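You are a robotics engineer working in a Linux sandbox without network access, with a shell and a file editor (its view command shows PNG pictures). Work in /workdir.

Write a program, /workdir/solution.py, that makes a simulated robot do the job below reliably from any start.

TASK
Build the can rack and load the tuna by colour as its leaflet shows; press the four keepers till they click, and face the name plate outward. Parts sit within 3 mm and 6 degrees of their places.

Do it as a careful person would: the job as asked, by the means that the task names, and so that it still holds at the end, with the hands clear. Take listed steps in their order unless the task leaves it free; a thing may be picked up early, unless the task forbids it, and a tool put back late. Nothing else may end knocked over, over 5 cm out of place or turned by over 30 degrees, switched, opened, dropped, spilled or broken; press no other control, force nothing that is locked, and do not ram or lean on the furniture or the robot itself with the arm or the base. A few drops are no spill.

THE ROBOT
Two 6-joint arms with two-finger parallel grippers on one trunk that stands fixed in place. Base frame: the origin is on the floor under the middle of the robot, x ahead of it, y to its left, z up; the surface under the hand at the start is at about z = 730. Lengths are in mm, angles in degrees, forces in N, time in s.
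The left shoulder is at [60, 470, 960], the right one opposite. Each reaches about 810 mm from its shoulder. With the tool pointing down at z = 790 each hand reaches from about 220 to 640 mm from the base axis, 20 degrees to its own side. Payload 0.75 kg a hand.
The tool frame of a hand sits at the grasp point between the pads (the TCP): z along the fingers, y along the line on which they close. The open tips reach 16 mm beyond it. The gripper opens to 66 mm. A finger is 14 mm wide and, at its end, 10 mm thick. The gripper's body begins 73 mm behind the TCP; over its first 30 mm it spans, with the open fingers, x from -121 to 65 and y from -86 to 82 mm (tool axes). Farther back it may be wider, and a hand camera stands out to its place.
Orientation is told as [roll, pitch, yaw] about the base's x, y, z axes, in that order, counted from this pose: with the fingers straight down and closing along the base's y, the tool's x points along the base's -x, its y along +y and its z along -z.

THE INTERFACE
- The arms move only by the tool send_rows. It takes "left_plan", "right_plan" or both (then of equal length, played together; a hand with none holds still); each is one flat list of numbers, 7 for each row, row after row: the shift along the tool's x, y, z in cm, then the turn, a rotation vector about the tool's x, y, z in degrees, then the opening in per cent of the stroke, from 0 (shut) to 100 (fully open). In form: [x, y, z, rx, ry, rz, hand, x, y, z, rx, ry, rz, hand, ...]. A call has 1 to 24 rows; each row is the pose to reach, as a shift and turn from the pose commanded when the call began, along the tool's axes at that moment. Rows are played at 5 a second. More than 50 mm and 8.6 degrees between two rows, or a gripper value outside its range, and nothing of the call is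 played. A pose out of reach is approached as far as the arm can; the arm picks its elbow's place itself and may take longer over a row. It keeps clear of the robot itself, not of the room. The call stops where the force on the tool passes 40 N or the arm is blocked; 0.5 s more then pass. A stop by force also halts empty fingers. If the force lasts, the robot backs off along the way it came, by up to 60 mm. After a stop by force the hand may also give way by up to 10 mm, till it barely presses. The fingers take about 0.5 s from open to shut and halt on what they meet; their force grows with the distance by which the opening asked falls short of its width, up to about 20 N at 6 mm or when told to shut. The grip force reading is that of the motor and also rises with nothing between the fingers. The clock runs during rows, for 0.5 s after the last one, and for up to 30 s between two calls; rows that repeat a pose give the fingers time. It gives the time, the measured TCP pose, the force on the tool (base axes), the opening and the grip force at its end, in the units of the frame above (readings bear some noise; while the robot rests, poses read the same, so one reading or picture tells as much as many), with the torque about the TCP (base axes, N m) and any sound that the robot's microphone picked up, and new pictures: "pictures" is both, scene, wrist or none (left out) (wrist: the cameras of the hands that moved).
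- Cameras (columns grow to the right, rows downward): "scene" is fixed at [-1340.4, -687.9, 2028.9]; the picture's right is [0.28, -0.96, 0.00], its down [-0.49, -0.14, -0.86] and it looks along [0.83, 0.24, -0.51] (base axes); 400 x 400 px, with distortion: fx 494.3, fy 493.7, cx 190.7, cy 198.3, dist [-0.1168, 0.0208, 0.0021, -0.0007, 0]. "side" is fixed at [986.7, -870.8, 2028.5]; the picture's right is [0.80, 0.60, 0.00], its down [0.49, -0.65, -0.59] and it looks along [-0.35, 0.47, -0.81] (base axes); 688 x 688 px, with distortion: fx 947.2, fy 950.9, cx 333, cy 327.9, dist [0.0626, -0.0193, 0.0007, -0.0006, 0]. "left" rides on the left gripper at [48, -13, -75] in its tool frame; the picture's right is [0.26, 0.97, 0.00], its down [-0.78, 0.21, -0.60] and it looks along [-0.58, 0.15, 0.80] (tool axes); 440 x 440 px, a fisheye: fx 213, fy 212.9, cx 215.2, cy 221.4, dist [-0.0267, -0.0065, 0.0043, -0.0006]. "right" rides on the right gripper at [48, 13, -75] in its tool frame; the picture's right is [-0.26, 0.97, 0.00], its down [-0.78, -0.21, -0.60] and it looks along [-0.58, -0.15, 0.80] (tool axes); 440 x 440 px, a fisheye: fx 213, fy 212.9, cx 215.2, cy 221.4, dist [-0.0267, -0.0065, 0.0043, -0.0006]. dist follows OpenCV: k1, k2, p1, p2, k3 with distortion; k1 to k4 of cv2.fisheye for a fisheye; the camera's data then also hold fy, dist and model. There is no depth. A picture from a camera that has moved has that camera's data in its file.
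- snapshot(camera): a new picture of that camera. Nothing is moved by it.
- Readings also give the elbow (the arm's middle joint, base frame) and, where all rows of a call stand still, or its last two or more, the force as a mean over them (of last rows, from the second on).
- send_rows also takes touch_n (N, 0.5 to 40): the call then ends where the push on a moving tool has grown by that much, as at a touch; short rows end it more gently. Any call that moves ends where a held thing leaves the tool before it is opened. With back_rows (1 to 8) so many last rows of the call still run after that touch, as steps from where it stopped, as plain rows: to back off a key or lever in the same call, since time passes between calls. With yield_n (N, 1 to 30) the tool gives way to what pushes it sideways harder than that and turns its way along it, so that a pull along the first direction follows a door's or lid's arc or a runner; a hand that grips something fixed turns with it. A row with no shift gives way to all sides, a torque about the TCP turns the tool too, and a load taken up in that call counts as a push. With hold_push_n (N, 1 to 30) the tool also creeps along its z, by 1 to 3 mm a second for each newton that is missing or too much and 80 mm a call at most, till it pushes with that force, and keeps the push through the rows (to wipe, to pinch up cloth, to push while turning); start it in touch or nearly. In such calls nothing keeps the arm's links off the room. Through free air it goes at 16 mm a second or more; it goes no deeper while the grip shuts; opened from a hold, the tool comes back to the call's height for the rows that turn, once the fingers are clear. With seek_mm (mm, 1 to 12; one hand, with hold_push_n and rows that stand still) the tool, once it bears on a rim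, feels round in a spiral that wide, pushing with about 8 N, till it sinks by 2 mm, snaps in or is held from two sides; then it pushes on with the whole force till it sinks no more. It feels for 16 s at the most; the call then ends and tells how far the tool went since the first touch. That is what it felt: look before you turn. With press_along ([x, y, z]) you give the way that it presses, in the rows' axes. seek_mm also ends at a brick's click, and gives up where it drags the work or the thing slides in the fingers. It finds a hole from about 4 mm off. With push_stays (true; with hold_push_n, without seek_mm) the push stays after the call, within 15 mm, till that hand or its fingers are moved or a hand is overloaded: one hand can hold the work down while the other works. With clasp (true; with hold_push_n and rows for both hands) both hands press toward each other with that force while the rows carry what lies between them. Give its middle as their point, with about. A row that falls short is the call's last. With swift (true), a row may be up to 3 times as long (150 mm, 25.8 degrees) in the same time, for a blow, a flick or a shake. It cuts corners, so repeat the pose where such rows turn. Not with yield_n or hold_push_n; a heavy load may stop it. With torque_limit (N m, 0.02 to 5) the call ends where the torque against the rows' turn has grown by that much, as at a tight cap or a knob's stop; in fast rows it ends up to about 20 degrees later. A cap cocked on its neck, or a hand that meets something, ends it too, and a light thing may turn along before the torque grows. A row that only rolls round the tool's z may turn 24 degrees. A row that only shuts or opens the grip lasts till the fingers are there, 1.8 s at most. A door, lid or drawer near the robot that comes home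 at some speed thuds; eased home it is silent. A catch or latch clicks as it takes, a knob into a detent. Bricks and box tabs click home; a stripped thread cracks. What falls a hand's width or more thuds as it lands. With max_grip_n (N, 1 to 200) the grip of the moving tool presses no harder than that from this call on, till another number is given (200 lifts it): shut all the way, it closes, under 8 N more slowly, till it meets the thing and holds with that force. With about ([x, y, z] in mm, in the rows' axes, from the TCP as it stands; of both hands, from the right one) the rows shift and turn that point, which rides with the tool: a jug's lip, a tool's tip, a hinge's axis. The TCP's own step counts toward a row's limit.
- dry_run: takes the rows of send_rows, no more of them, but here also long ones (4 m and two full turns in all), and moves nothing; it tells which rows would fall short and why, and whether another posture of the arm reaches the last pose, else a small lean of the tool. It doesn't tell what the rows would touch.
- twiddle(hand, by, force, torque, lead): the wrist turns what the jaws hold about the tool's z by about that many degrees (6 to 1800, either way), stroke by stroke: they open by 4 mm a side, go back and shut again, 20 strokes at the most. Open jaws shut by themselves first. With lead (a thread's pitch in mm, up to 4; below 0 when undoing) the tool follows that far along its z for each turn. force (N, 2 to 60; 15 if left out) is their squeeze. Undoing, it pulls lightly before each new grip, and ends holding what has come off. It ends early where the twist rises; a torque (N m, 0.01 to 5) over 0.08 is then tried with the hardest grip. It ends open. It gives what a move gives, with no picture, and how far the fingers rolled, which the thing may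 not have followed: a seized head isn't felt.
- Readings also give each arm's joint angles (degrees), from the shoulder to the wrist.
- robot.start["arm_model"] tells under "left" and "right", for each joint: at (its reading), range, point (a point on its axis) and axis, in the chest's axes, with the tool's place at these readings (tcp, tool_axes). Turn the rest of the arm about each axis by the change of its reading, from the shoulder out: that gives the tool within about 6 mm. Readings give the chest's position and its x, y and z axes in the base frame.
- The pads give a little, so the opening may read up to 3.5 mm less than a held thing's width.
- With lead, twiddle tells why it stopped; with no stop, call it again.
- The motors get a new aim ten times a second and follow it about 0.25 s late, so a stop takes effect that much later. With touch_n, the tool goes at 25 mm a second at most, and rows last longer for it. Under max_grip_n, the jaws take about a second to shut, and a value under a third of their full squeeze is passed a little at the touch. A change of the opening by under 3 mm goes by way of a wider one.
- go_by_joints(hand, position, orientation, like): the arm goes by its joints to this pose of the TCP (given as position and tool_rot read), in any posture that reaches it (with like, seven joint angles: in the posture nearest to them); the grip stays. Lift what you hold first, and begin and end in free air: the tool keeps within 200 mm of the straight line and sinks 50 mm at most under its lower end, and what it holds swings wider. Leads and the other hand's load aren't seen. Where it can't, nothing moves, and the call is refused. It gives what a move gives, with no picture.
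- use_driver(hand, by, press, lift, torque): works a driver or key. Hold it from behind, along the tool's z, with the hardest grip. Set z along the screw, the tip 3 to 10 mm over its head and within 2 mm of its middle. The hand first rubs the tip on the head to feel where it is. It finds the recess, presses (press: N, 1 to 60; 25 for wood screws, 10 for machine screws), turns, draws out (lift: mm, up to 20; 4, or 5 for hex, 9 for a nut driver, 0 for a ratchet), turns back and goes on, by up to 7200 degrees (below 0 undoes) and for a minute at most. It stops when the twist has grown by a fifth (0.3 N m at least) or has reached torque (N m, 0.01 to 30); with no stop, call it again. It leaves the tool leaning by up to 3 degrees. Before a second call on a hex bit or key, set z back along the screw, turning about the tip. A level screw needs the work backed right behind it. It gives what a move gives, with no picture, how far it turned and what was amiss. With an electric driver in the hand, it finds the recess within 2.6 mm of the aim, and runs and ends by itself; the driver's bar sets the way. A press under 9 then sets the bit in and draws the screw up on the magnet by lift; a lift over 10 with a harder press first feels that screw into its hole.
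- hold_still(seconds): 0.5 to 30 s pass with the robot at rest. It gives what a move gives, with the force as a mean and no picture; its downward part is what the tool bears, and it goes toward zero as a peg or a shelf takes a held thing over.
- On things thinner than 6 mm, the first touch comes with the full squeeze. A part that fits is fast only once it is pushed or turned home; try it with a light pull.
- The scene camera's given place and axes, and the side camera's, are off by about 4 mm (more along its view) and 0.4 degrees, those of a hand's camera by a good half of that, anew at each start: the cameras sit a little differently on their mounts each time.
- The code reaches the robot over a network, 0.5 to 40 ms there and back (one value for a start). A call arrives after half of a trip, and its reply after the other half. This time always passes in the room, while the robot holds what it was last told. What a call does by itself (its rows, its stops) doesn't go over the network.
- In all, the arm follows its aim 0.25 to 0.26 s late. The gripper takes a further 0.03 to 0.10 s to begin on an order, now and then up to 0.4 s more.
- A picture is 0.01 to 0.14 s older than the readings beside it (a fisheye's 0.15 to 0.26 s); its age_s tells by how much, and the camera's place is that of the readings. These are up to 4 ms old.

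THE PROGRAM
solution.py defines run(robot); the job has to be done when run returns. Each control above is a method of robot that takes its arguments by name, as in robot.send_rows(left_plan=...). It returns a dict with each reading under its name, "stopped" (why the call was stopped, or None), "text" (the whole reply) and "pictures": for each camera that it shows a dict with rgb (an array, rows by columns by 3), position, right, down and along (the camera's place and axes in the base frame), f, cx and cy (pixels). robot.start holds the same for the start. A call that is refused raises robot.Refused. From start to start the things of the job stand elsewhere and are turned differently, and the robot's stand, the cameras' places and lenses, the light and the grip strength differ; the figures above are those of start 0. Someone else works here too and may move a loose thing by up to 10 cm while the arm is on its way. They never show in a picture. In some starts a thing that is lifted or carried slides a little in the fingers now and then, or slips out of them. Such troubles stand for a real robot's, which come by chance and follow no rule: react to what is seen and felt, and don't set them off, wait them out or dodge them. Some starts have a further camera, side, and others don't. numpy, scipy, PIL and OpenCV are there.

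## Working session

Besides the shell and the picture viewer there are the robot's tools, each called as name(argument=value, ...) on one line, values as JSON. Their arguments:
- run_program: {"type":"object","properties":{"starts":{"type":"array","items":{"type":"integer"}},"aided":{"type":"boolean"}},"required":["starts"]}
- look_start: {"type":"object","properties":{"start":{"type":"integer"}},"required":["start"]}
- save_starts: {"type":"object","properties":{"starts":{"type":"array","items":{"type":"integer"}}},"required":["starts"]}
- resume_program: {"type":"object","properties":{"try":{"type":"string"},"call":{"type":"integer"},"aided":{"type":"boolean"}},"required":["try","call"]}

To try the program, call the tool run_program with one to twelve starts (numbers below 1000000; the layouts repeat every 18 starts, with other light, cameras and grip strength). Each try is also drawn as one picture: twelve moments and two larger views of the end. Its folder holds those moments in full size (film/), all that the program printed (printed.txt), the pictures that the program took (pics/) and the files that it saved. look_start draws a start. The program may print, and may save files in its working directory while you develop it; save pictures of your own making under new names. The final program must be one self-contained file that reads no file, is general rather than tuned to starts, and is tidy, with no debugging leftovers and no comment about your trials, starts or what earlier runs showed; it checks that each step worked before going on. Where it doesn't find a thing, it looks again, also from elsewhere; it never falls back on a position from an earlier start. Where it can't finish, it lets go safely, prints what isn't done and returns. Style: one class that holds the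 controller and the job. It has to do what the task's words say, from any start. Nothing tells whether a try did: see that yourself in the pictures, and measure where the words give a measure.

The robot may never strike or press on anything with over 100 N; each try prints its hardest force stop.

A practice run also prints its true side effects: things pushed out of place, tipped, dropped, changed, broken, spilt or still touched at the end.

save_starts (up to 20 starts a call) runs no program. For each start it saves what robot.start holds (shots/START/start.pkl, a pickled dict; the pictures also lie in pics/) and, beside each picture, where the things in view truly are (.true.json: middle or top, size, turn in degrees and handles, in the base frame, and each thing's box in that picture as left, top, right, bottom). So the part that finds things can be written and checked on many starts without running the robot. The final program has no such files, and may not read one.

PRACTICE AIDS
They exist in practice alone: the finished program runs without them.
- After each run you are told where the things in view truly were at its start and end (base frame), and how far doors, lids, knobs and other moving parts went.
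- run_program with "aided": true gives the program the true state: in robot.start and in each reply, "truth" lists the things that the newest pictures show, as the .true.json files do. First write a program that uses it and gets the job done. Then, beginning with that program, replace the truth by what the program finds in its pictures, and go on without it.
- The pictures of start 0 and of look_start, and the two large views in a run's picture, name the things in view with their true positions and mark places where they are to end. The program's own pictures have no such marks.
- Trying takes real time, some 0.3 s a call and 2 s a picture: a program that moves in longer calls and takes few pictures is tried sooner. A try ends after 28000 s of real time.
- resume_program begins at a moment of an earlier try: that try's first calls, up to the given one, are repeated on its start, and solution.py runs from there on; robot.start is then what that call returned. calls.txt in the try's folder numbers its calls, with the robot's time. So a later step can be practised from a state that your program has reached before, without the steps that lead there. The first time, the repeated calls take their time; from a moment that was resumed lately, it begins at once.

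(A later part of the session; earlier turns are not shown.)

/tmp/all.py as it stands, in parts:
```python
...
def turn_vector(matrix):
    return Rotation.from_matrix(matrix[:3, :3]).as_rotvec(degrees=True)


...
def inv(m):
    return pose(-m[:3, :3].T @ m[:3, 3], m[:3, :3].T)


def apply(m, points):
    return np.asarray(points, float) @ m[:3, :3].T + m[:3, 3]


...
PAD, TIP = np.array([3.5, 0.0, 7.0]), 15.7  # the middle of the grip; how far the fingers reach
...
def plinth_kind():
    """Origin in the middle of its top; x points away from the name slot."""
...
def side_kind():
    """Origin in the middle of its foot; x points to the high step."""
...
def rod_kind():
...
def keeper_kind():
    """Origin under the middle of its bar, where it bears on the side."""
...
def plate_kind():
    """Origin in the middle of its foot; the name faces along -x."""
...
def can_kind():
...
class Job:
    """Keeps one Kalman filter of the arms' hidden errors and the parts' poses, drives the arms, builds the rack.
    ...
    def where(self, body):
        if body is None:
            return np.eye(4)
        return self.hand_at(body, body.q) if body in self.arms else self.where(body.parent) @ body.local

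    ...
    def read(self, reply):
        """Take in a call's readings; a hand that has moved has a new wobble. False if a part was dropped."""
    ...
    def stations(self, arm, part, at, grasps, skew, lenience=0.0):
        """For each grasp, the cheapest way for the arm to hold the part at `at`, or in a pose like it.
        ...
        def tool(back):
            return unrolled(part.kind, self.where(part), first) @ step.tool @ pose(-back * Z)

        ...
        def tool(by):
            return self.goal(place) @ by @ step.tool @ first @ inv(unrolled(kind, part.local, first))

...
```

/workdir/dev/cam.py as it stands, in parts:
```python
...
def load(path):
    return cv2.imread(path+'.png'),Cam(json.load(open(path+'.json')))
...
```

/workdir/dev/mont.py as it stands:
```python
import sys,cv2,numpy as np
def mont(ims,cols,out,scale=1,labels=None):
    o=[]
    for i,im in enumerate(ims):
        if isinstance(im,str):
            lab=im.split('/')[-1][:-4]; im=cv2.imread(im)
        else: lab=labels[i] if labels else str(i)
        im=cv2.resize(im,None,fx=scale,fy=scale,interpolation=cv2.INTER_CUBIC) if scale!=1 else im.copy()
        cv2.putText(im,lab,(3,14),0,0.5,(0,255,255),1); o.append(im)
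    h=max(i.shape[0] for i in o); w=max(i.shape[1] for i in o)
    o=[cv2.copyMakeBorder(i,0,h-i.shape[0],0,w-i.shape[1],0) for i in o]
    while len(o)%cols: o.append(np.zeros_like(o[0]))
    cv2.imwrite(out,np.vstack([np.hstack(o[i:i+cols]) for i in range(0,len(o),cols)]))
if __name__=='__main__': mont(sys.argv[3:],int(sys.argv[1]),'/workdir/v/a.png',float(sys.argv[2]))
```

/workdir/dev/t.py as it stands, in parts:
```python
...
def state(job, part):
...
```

View /workdir/v/a.png

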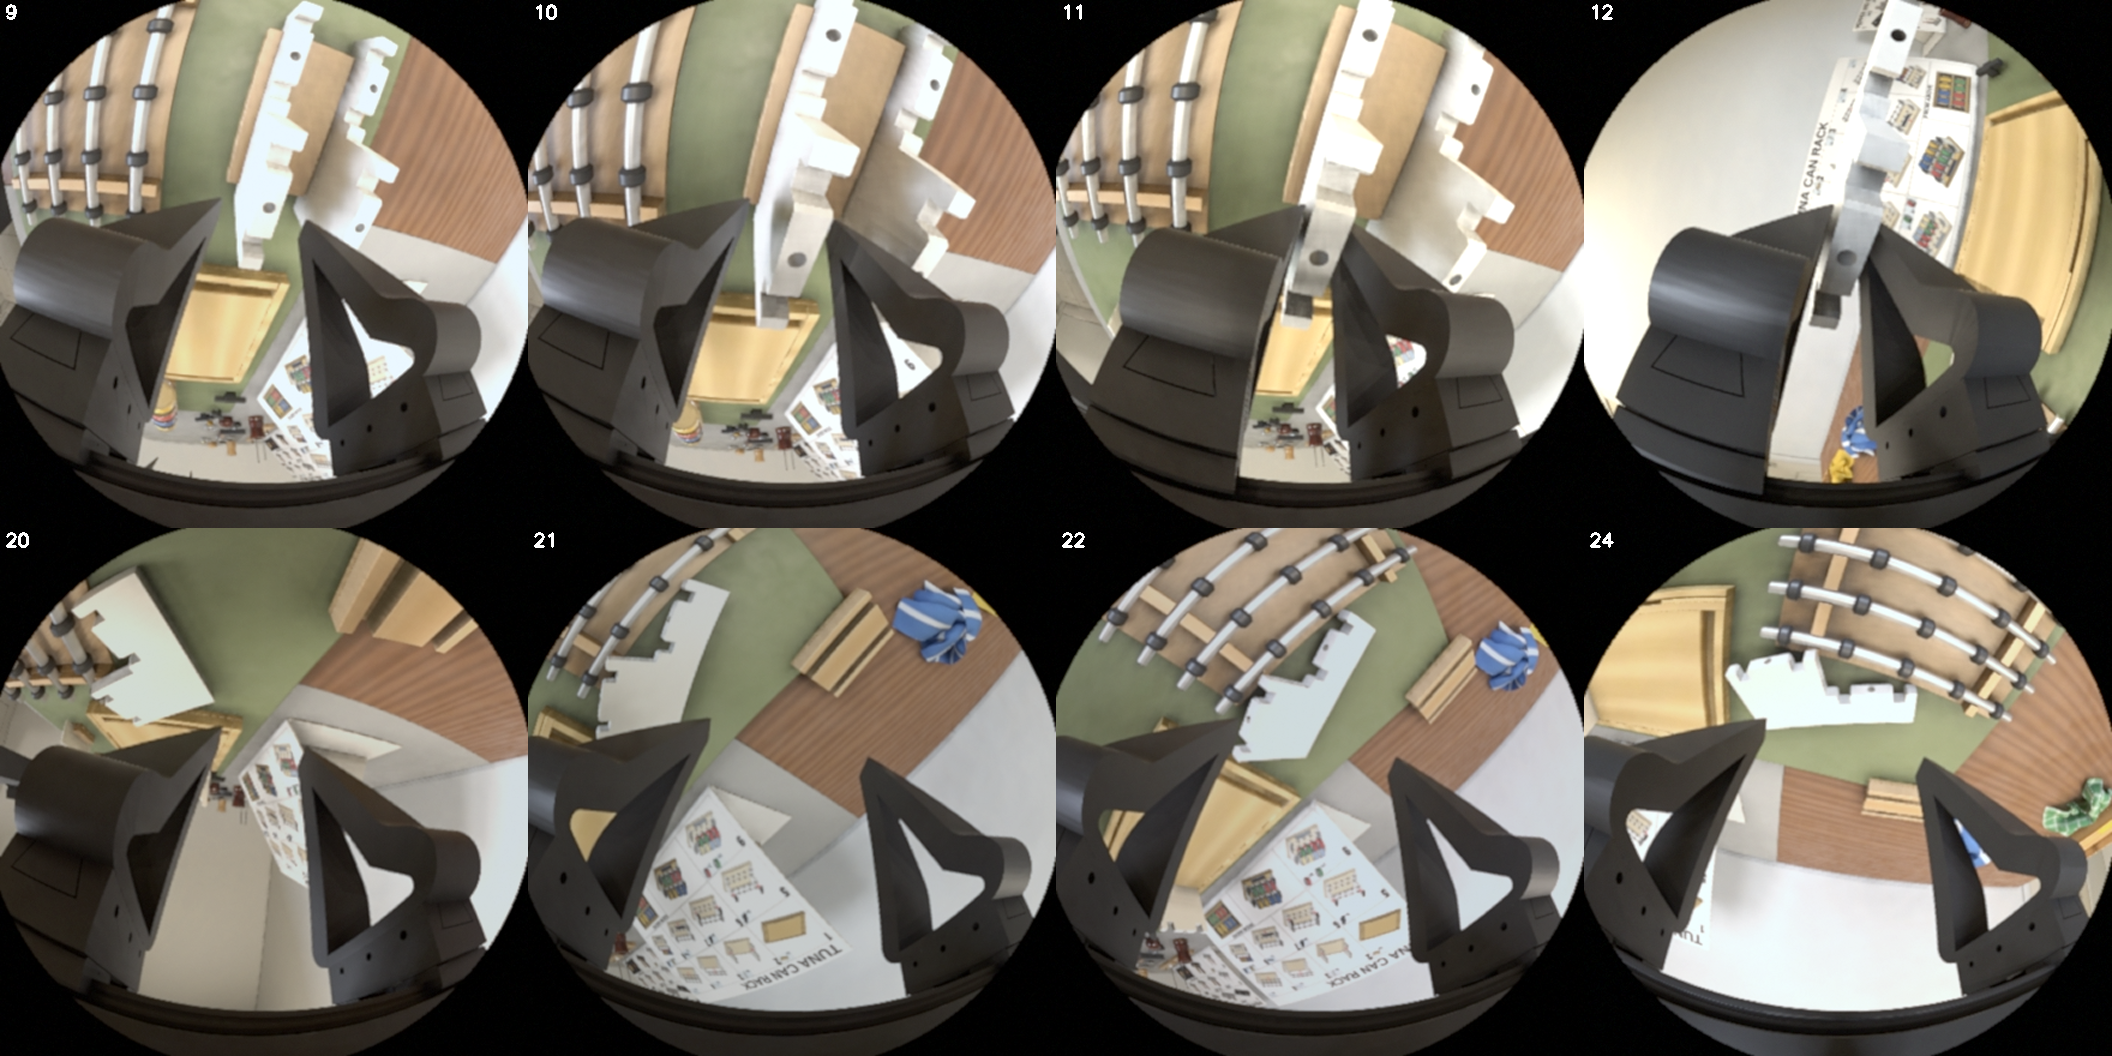

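```bash
cd /workdir; for s in 108 109 110 112 114 116 120 124; do grep -A1 "grab side" runs/014_start$s/log.txt | grep "check L" | head -3 | awk -v s=$s '{printf "%s %s tilt %s; ", s,$2,$NF}'; grep "pick L" runs/014_start$s/log.txt | head -2 | awk '{printf " %s%s%s%s%s %s", $5,$6,$7,$8,$9,$10}'; echo; done; python - <<'E'
import cv2,glob,numpy as np
ims=[]
for s,ns in ((108,(21,22,23)),(112,(21,22,23)),(120,(29,30,31))):
    fs=sorted(f for f in glob.glob(f'/workdir/runs/014_start{s}/p/*.png') if '/000' not in f)
    ims.append(np.hstack([cv2.imread(fs[n-1])[:340] for n in ns]))
cv2.imwrite('/workdir/v/a.png',np.vstack(ims))
E
```

```text
108 p11 tilt 0; 108 p23 tilt 5;  L[(-39030)](0.90.0-0.5) c5.5 L[(-39030)](0.70.0-0.7) c10.7
109 p19 tilt 0; 109 p30 tilt 0;  L[(39070)](-0.30.0-1.0) c2.8 L[(14042)](0.00.0-1.0) c1.9
110 p11 tilt 0; 110 p22 tilt 0;  L[(-39030)](0.90.0-0.5) c5.7 L[(14060)](0.70.0-0.7) c2.8
112 p11 tilt 0; 112 p22 tilt 5;  L[(-63020)](0.90.0-0.5) c7.6 L[(14060)](0.70.0-0.7) c8.3
114 p11 tilt 0; 114 p22 tilt 0;  L[(39070)](-0.30.0-1.0) c2.6 L[(14042)](0.30.0-1.0) c1.4
116 p11 tilt 0; 116 p22 tilt 0;  L[(14060)](0.90.0-0.5) c2.0 L[(14060)](0.70.0-0.7) c3.5
120 p21 tilt 0; 120 p32 tilt 5;  L[(-63020)](0.90.0-0.5) c7.1 L[(14060)](0.70.0-0.7) c7.0
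124 p11 tilt 6;  L[(39070)](0.00.0-1.0) c8.1 L[(14060)](0.70.0-0.7) c8.3
```

View /workdir/v/a.png

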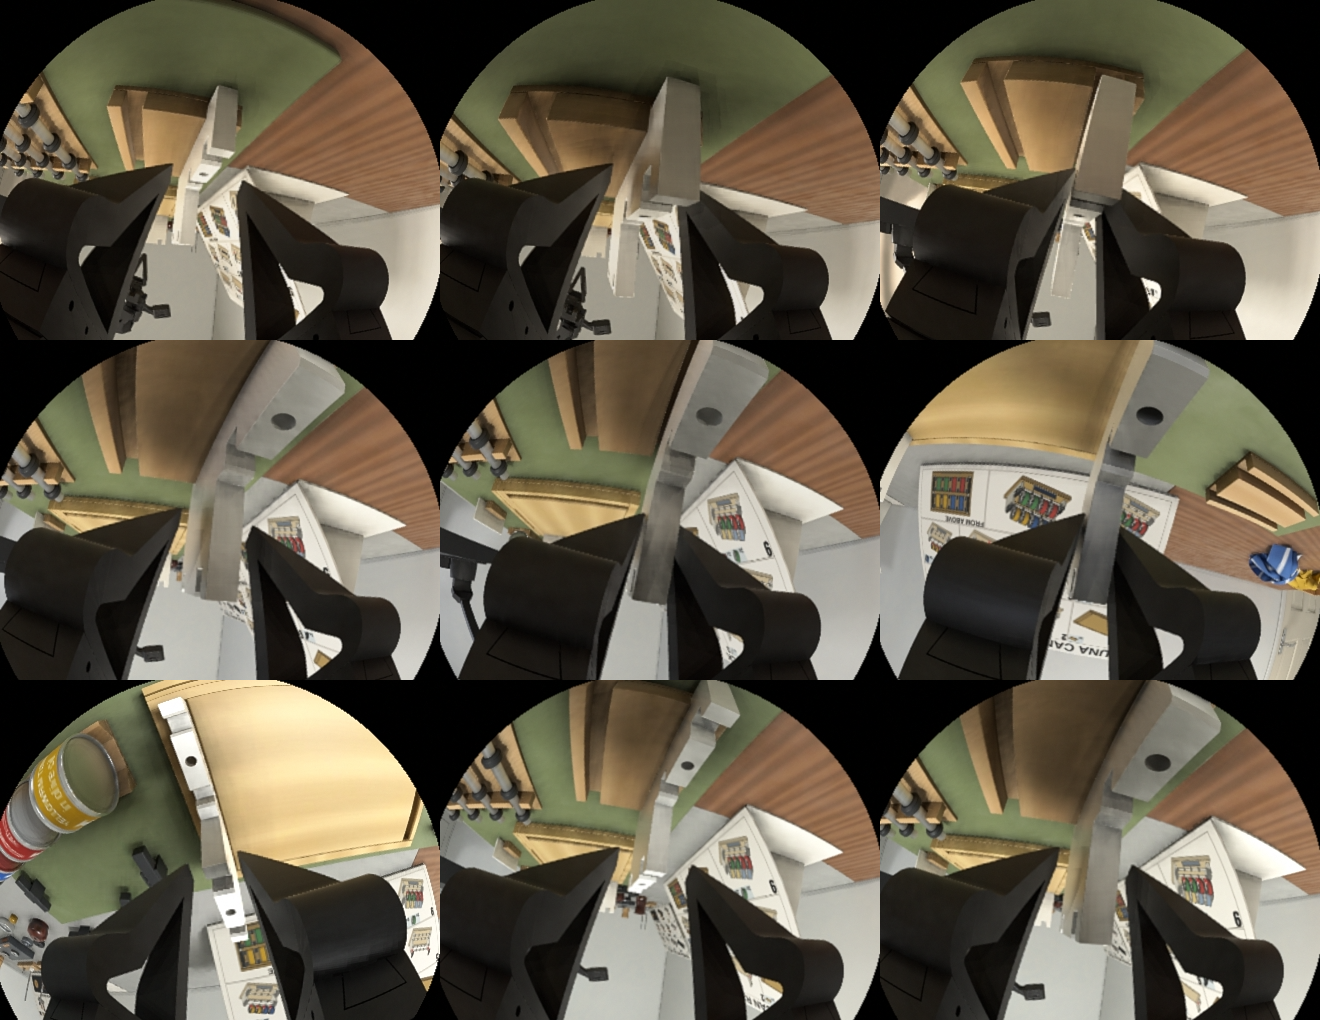

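```bash
cd /workdir
cat > dev/state.py <<'E'
exec(open('/workdir/dev/tools.py').read()); exec(open('/workdir/dev/cand.py').read())
def getstate(run,n,fresh=True):
    run=glob.glob('/workdir/runs/'+run+'*')[0]; job=Job.__new__(Job); vars(job).update(pickle.load(open(run+'/state%02d.pkl'%n,'rb'))[0]); job.robot=None
    if fresh:
        job.kinds={k.name:k for k in (plinth_kind(),side_kind(),rod_kind(),can_kind(),keeper_kind(),plate_kind())}
        for p in job.parts: p.kind=job.kinds.get(p.kind.name,p.kind)
    return job
def name(p): return '%s%d'%(p.kind.name,p.slot.start//6)
def step(s): return '%s%s%s c%.1f p%s sk%.0f'%(s.arm.name[0].upper(),apply(s.grasp.tool,PAD).round().astype(int),s.grasp.tool[:3,2].round(1),s.cost,getattr(s,'play',''),np.linalg.norm(turn_vector(inv(s.symmetry@s.grasp.tool)@s.tool)) if hasattr(s,'symmetry') else 0)
def getview(run,job,n):
    run=glob.glob('/workdir/runs/'+run+'*')[0]
    if run not in _OBS: _OBS[run]=pickle.load(open(run+'/obs.pkl','rb'))
    d=_OBS[run][1][n]; files=sorted(f for f in glob.glob(run+'/p/*.png') if not os.path.basename(f).startswith('000'))
    for a,b in zip(job.arms,pickle.loads(d.job).arms): vars(a).update(vars(b))
    rgb=cv2.imread(files[n-1])[...,::-1].astype(np.float32)*d.balance
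    return Record(rgb=rgb.astype(np.float32),focal=d.focal,centre=d.centre,dist=d.dist,free=np.unpackbits(d.free)[:440*440].reshape(440,440)>0,kept={},arm=job.arms[d.name=='right'])
_OBS={}
E
cat > /tmp/g.py <<'E'
exec(open('/workdir/dev/state.py').read())
for run in ('014_start112','014_start120'):
    job=getstate(run,9); print(run,'mat',job.where(job.mat)[:3,3])
    for p in job.parts:
        if p.kind.name=='keeper' and not p.place:
            at=job.where(p); print(name(p),at[:3,3].round(),'x',at[:3,0].round(2),'z',at[:3,2].round(2),'%.2f'%p.share)
            for len_ in (0,3):
                print('   ',[step(s) for a in job.arms for s in job.stations(a,p,at,p.kind.grasps,16,len_)][:4])
            print('   no obstacles',end=''); th=job.things; job.things=lambda *a:[]; print([step(s) for a in job.arms for s in job.stations(a,p,at,p.kind.grasps,30,3)][:5]); job.things=th
E
OMP_NUM_THREADS=1 python /tmp/g.py; S=1.3 W=4 python dev/vo.py 014_start112 5 149 151 153 >/dev/null; cp v/a.png v/b.png;  S=1.3 W=4 python dev/vo.py 014_start120 5 137 138 139 > /dev/null; python -c "
import cv2,numpy as np
cv2.imwrite('v/a.png',np.vstack([cv2.imread('v/b.png')[:430],cv2.imread('v/a.png')[:430]]))"
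```

```text
014_start112 mat [542.83 -54.1  742.24]
keeper18 [ 443. -464.  752.] x [ 1.   -0.05  0.  ] z [ 0.    0.04 -1.  ] 0.48
    []
    []
   no obstacles['R[ 0  0 -6][0. 0. 1.] c0.7 p22.0 sk0', 'R[ 0  0 -6][0. 0. 1.] c0.7 p22.0 sk0', 'R[ 0  0 -6][0.3 0.  1. ] c0.7 p22.0 sk0', 'R[ 0  0 -6][0.3 0.  1. ] c1.3 p22.0 sk0', 'R[ 0  0 -6][0.5 0.  0.9] c0.8 p22.0 sk0']
keeper19 [ 526. -456.  743.] x [ 1. -0.  0.] z [-0.   -1.   -0.05] 0.60
    []
    []
   no obstacles['R[0 0 3][ 0.  0. -1.] c18.5 p22.0 sk28', 'R[0 0 3][ 0.  0. -1.] c18.5 p22.0 sk28', 'R[0 0 3][-0.3  0.  -1. ] c17.3 p22.0 sk26', 'R[0 0 3][-0.3  0.  -1. ] c17.3 p22.0 sk26', 'R[0 0 3][-0.5  0.  -0.9] c16.1 p22.0 sk24']
keeper20 [ 733. -371.  739.] x [ 0.17  0.99 -0.03] z [ 0.99 -0.17  0.  ] 0.74
    []
    []
   no obstacles['R[ 0  0 -6][0. 0. 1.] c10.9 p22.0 sk12', 'R[ 0  0 -6][0. 0. 1.] c10.9 p22.0 sk12', 'R[ 0  0 -6][0.3 0.  1. ] c14.1 p22.0 sk18', 'R[ 0  0 -6][0.3 0.  1. ] c14.1 p22.0 sk18', 'R[ 0  0 -6][0.5 0.  0.9] c10.2 p22.0 sk10']
keeper22 [ 545. -463.  753.] x [ 1.   -0.04 -0.  ] z [ 0.    0.06 -1.  ] 0.52
    []
    []
   no obstacles['R[ 0  0 -6][0. 0. 1.] c0.7 p22.0 sk0', 'R[ 0  0 -6][0. 0. 1.] c0.7 p22.0 sk0', 'R[ 0  0 -6][0.3 0.  1. ] c0.7 p22.0 sk0', 'R[ 0  0 -6][0.3 0.  1. ] c0.7 p22.0 sk0', 'R[ 0  0 -6][0.5 0.  0.9] c3.6 p22.0 sk4']
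014_start120 mat [530.67 -57.3  742.29]
keeper16 [ 643. -242.  754.] x [ 1.   -0.   -0.03] z [ 0.03 -0.01  1.  ] 0.55
    []
    []
   no obstacles['R[0 0 3][ 0.  0. -1.] c8.8 p22.0 sk10', 'R[0 0 3][ 0.  0. -1.] c8.8 p22.0 sk10', 'R[0 0 3][-0.3  0.  -1. ] c1.3 p22.0 sk0', 'R[0 0 3][-0.3  0.  -1. ] c1.2 p22.0 sk0', 'R[0 0 3][-0.5  0.  -0.9] c0.8 p22.0 sk0']
```

View /workdir/v/a.png

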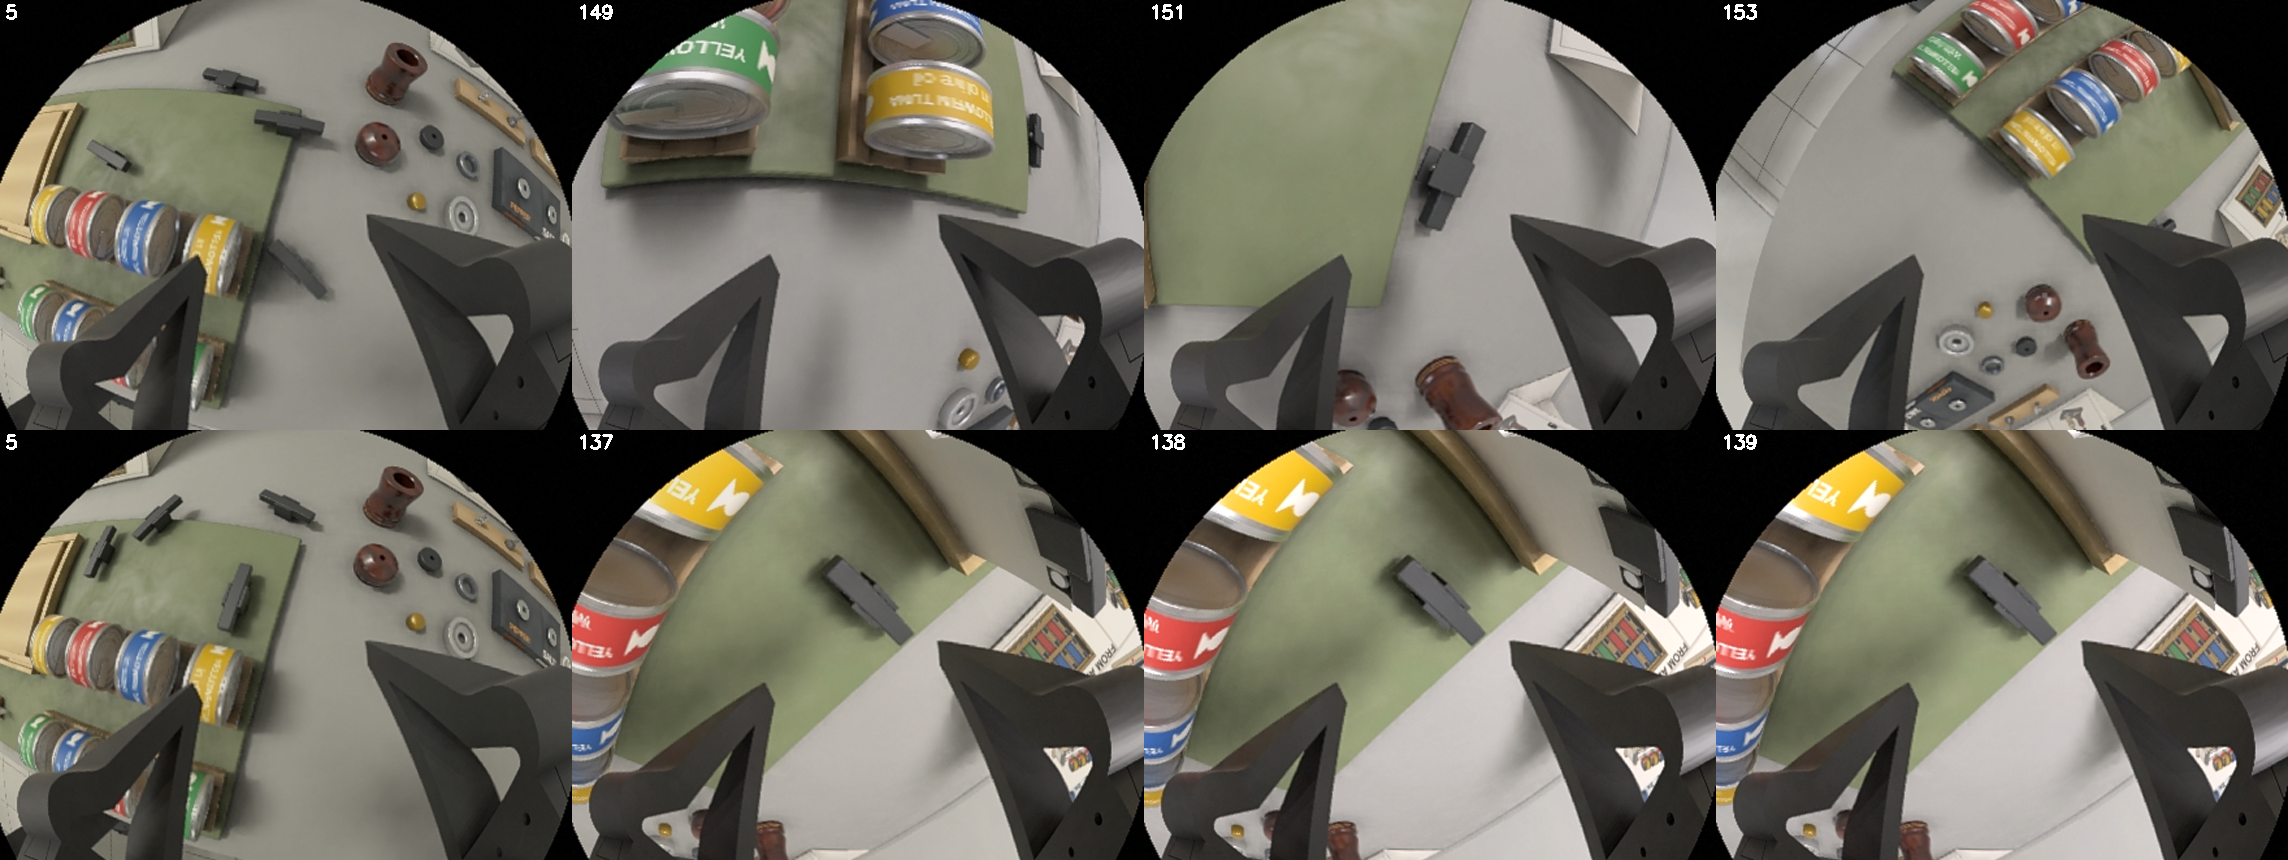

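```bash
cd /workdir; wc -l src/*
```

```text
   90 src/a_geom.py
  120 src/b_shapes.py
  311 src/c_view.py
   93 src/d_arm.py
   71 src/e_hand.py
  219 src/f_parts.py
  170 src/j1_belief.py
  159 src/j2_drive.py
  168 src/j3_find.py
  107 src/j4_plan.py
  212 src/j5_skills.py
  106 src/j6_job.py
 1826 total
```

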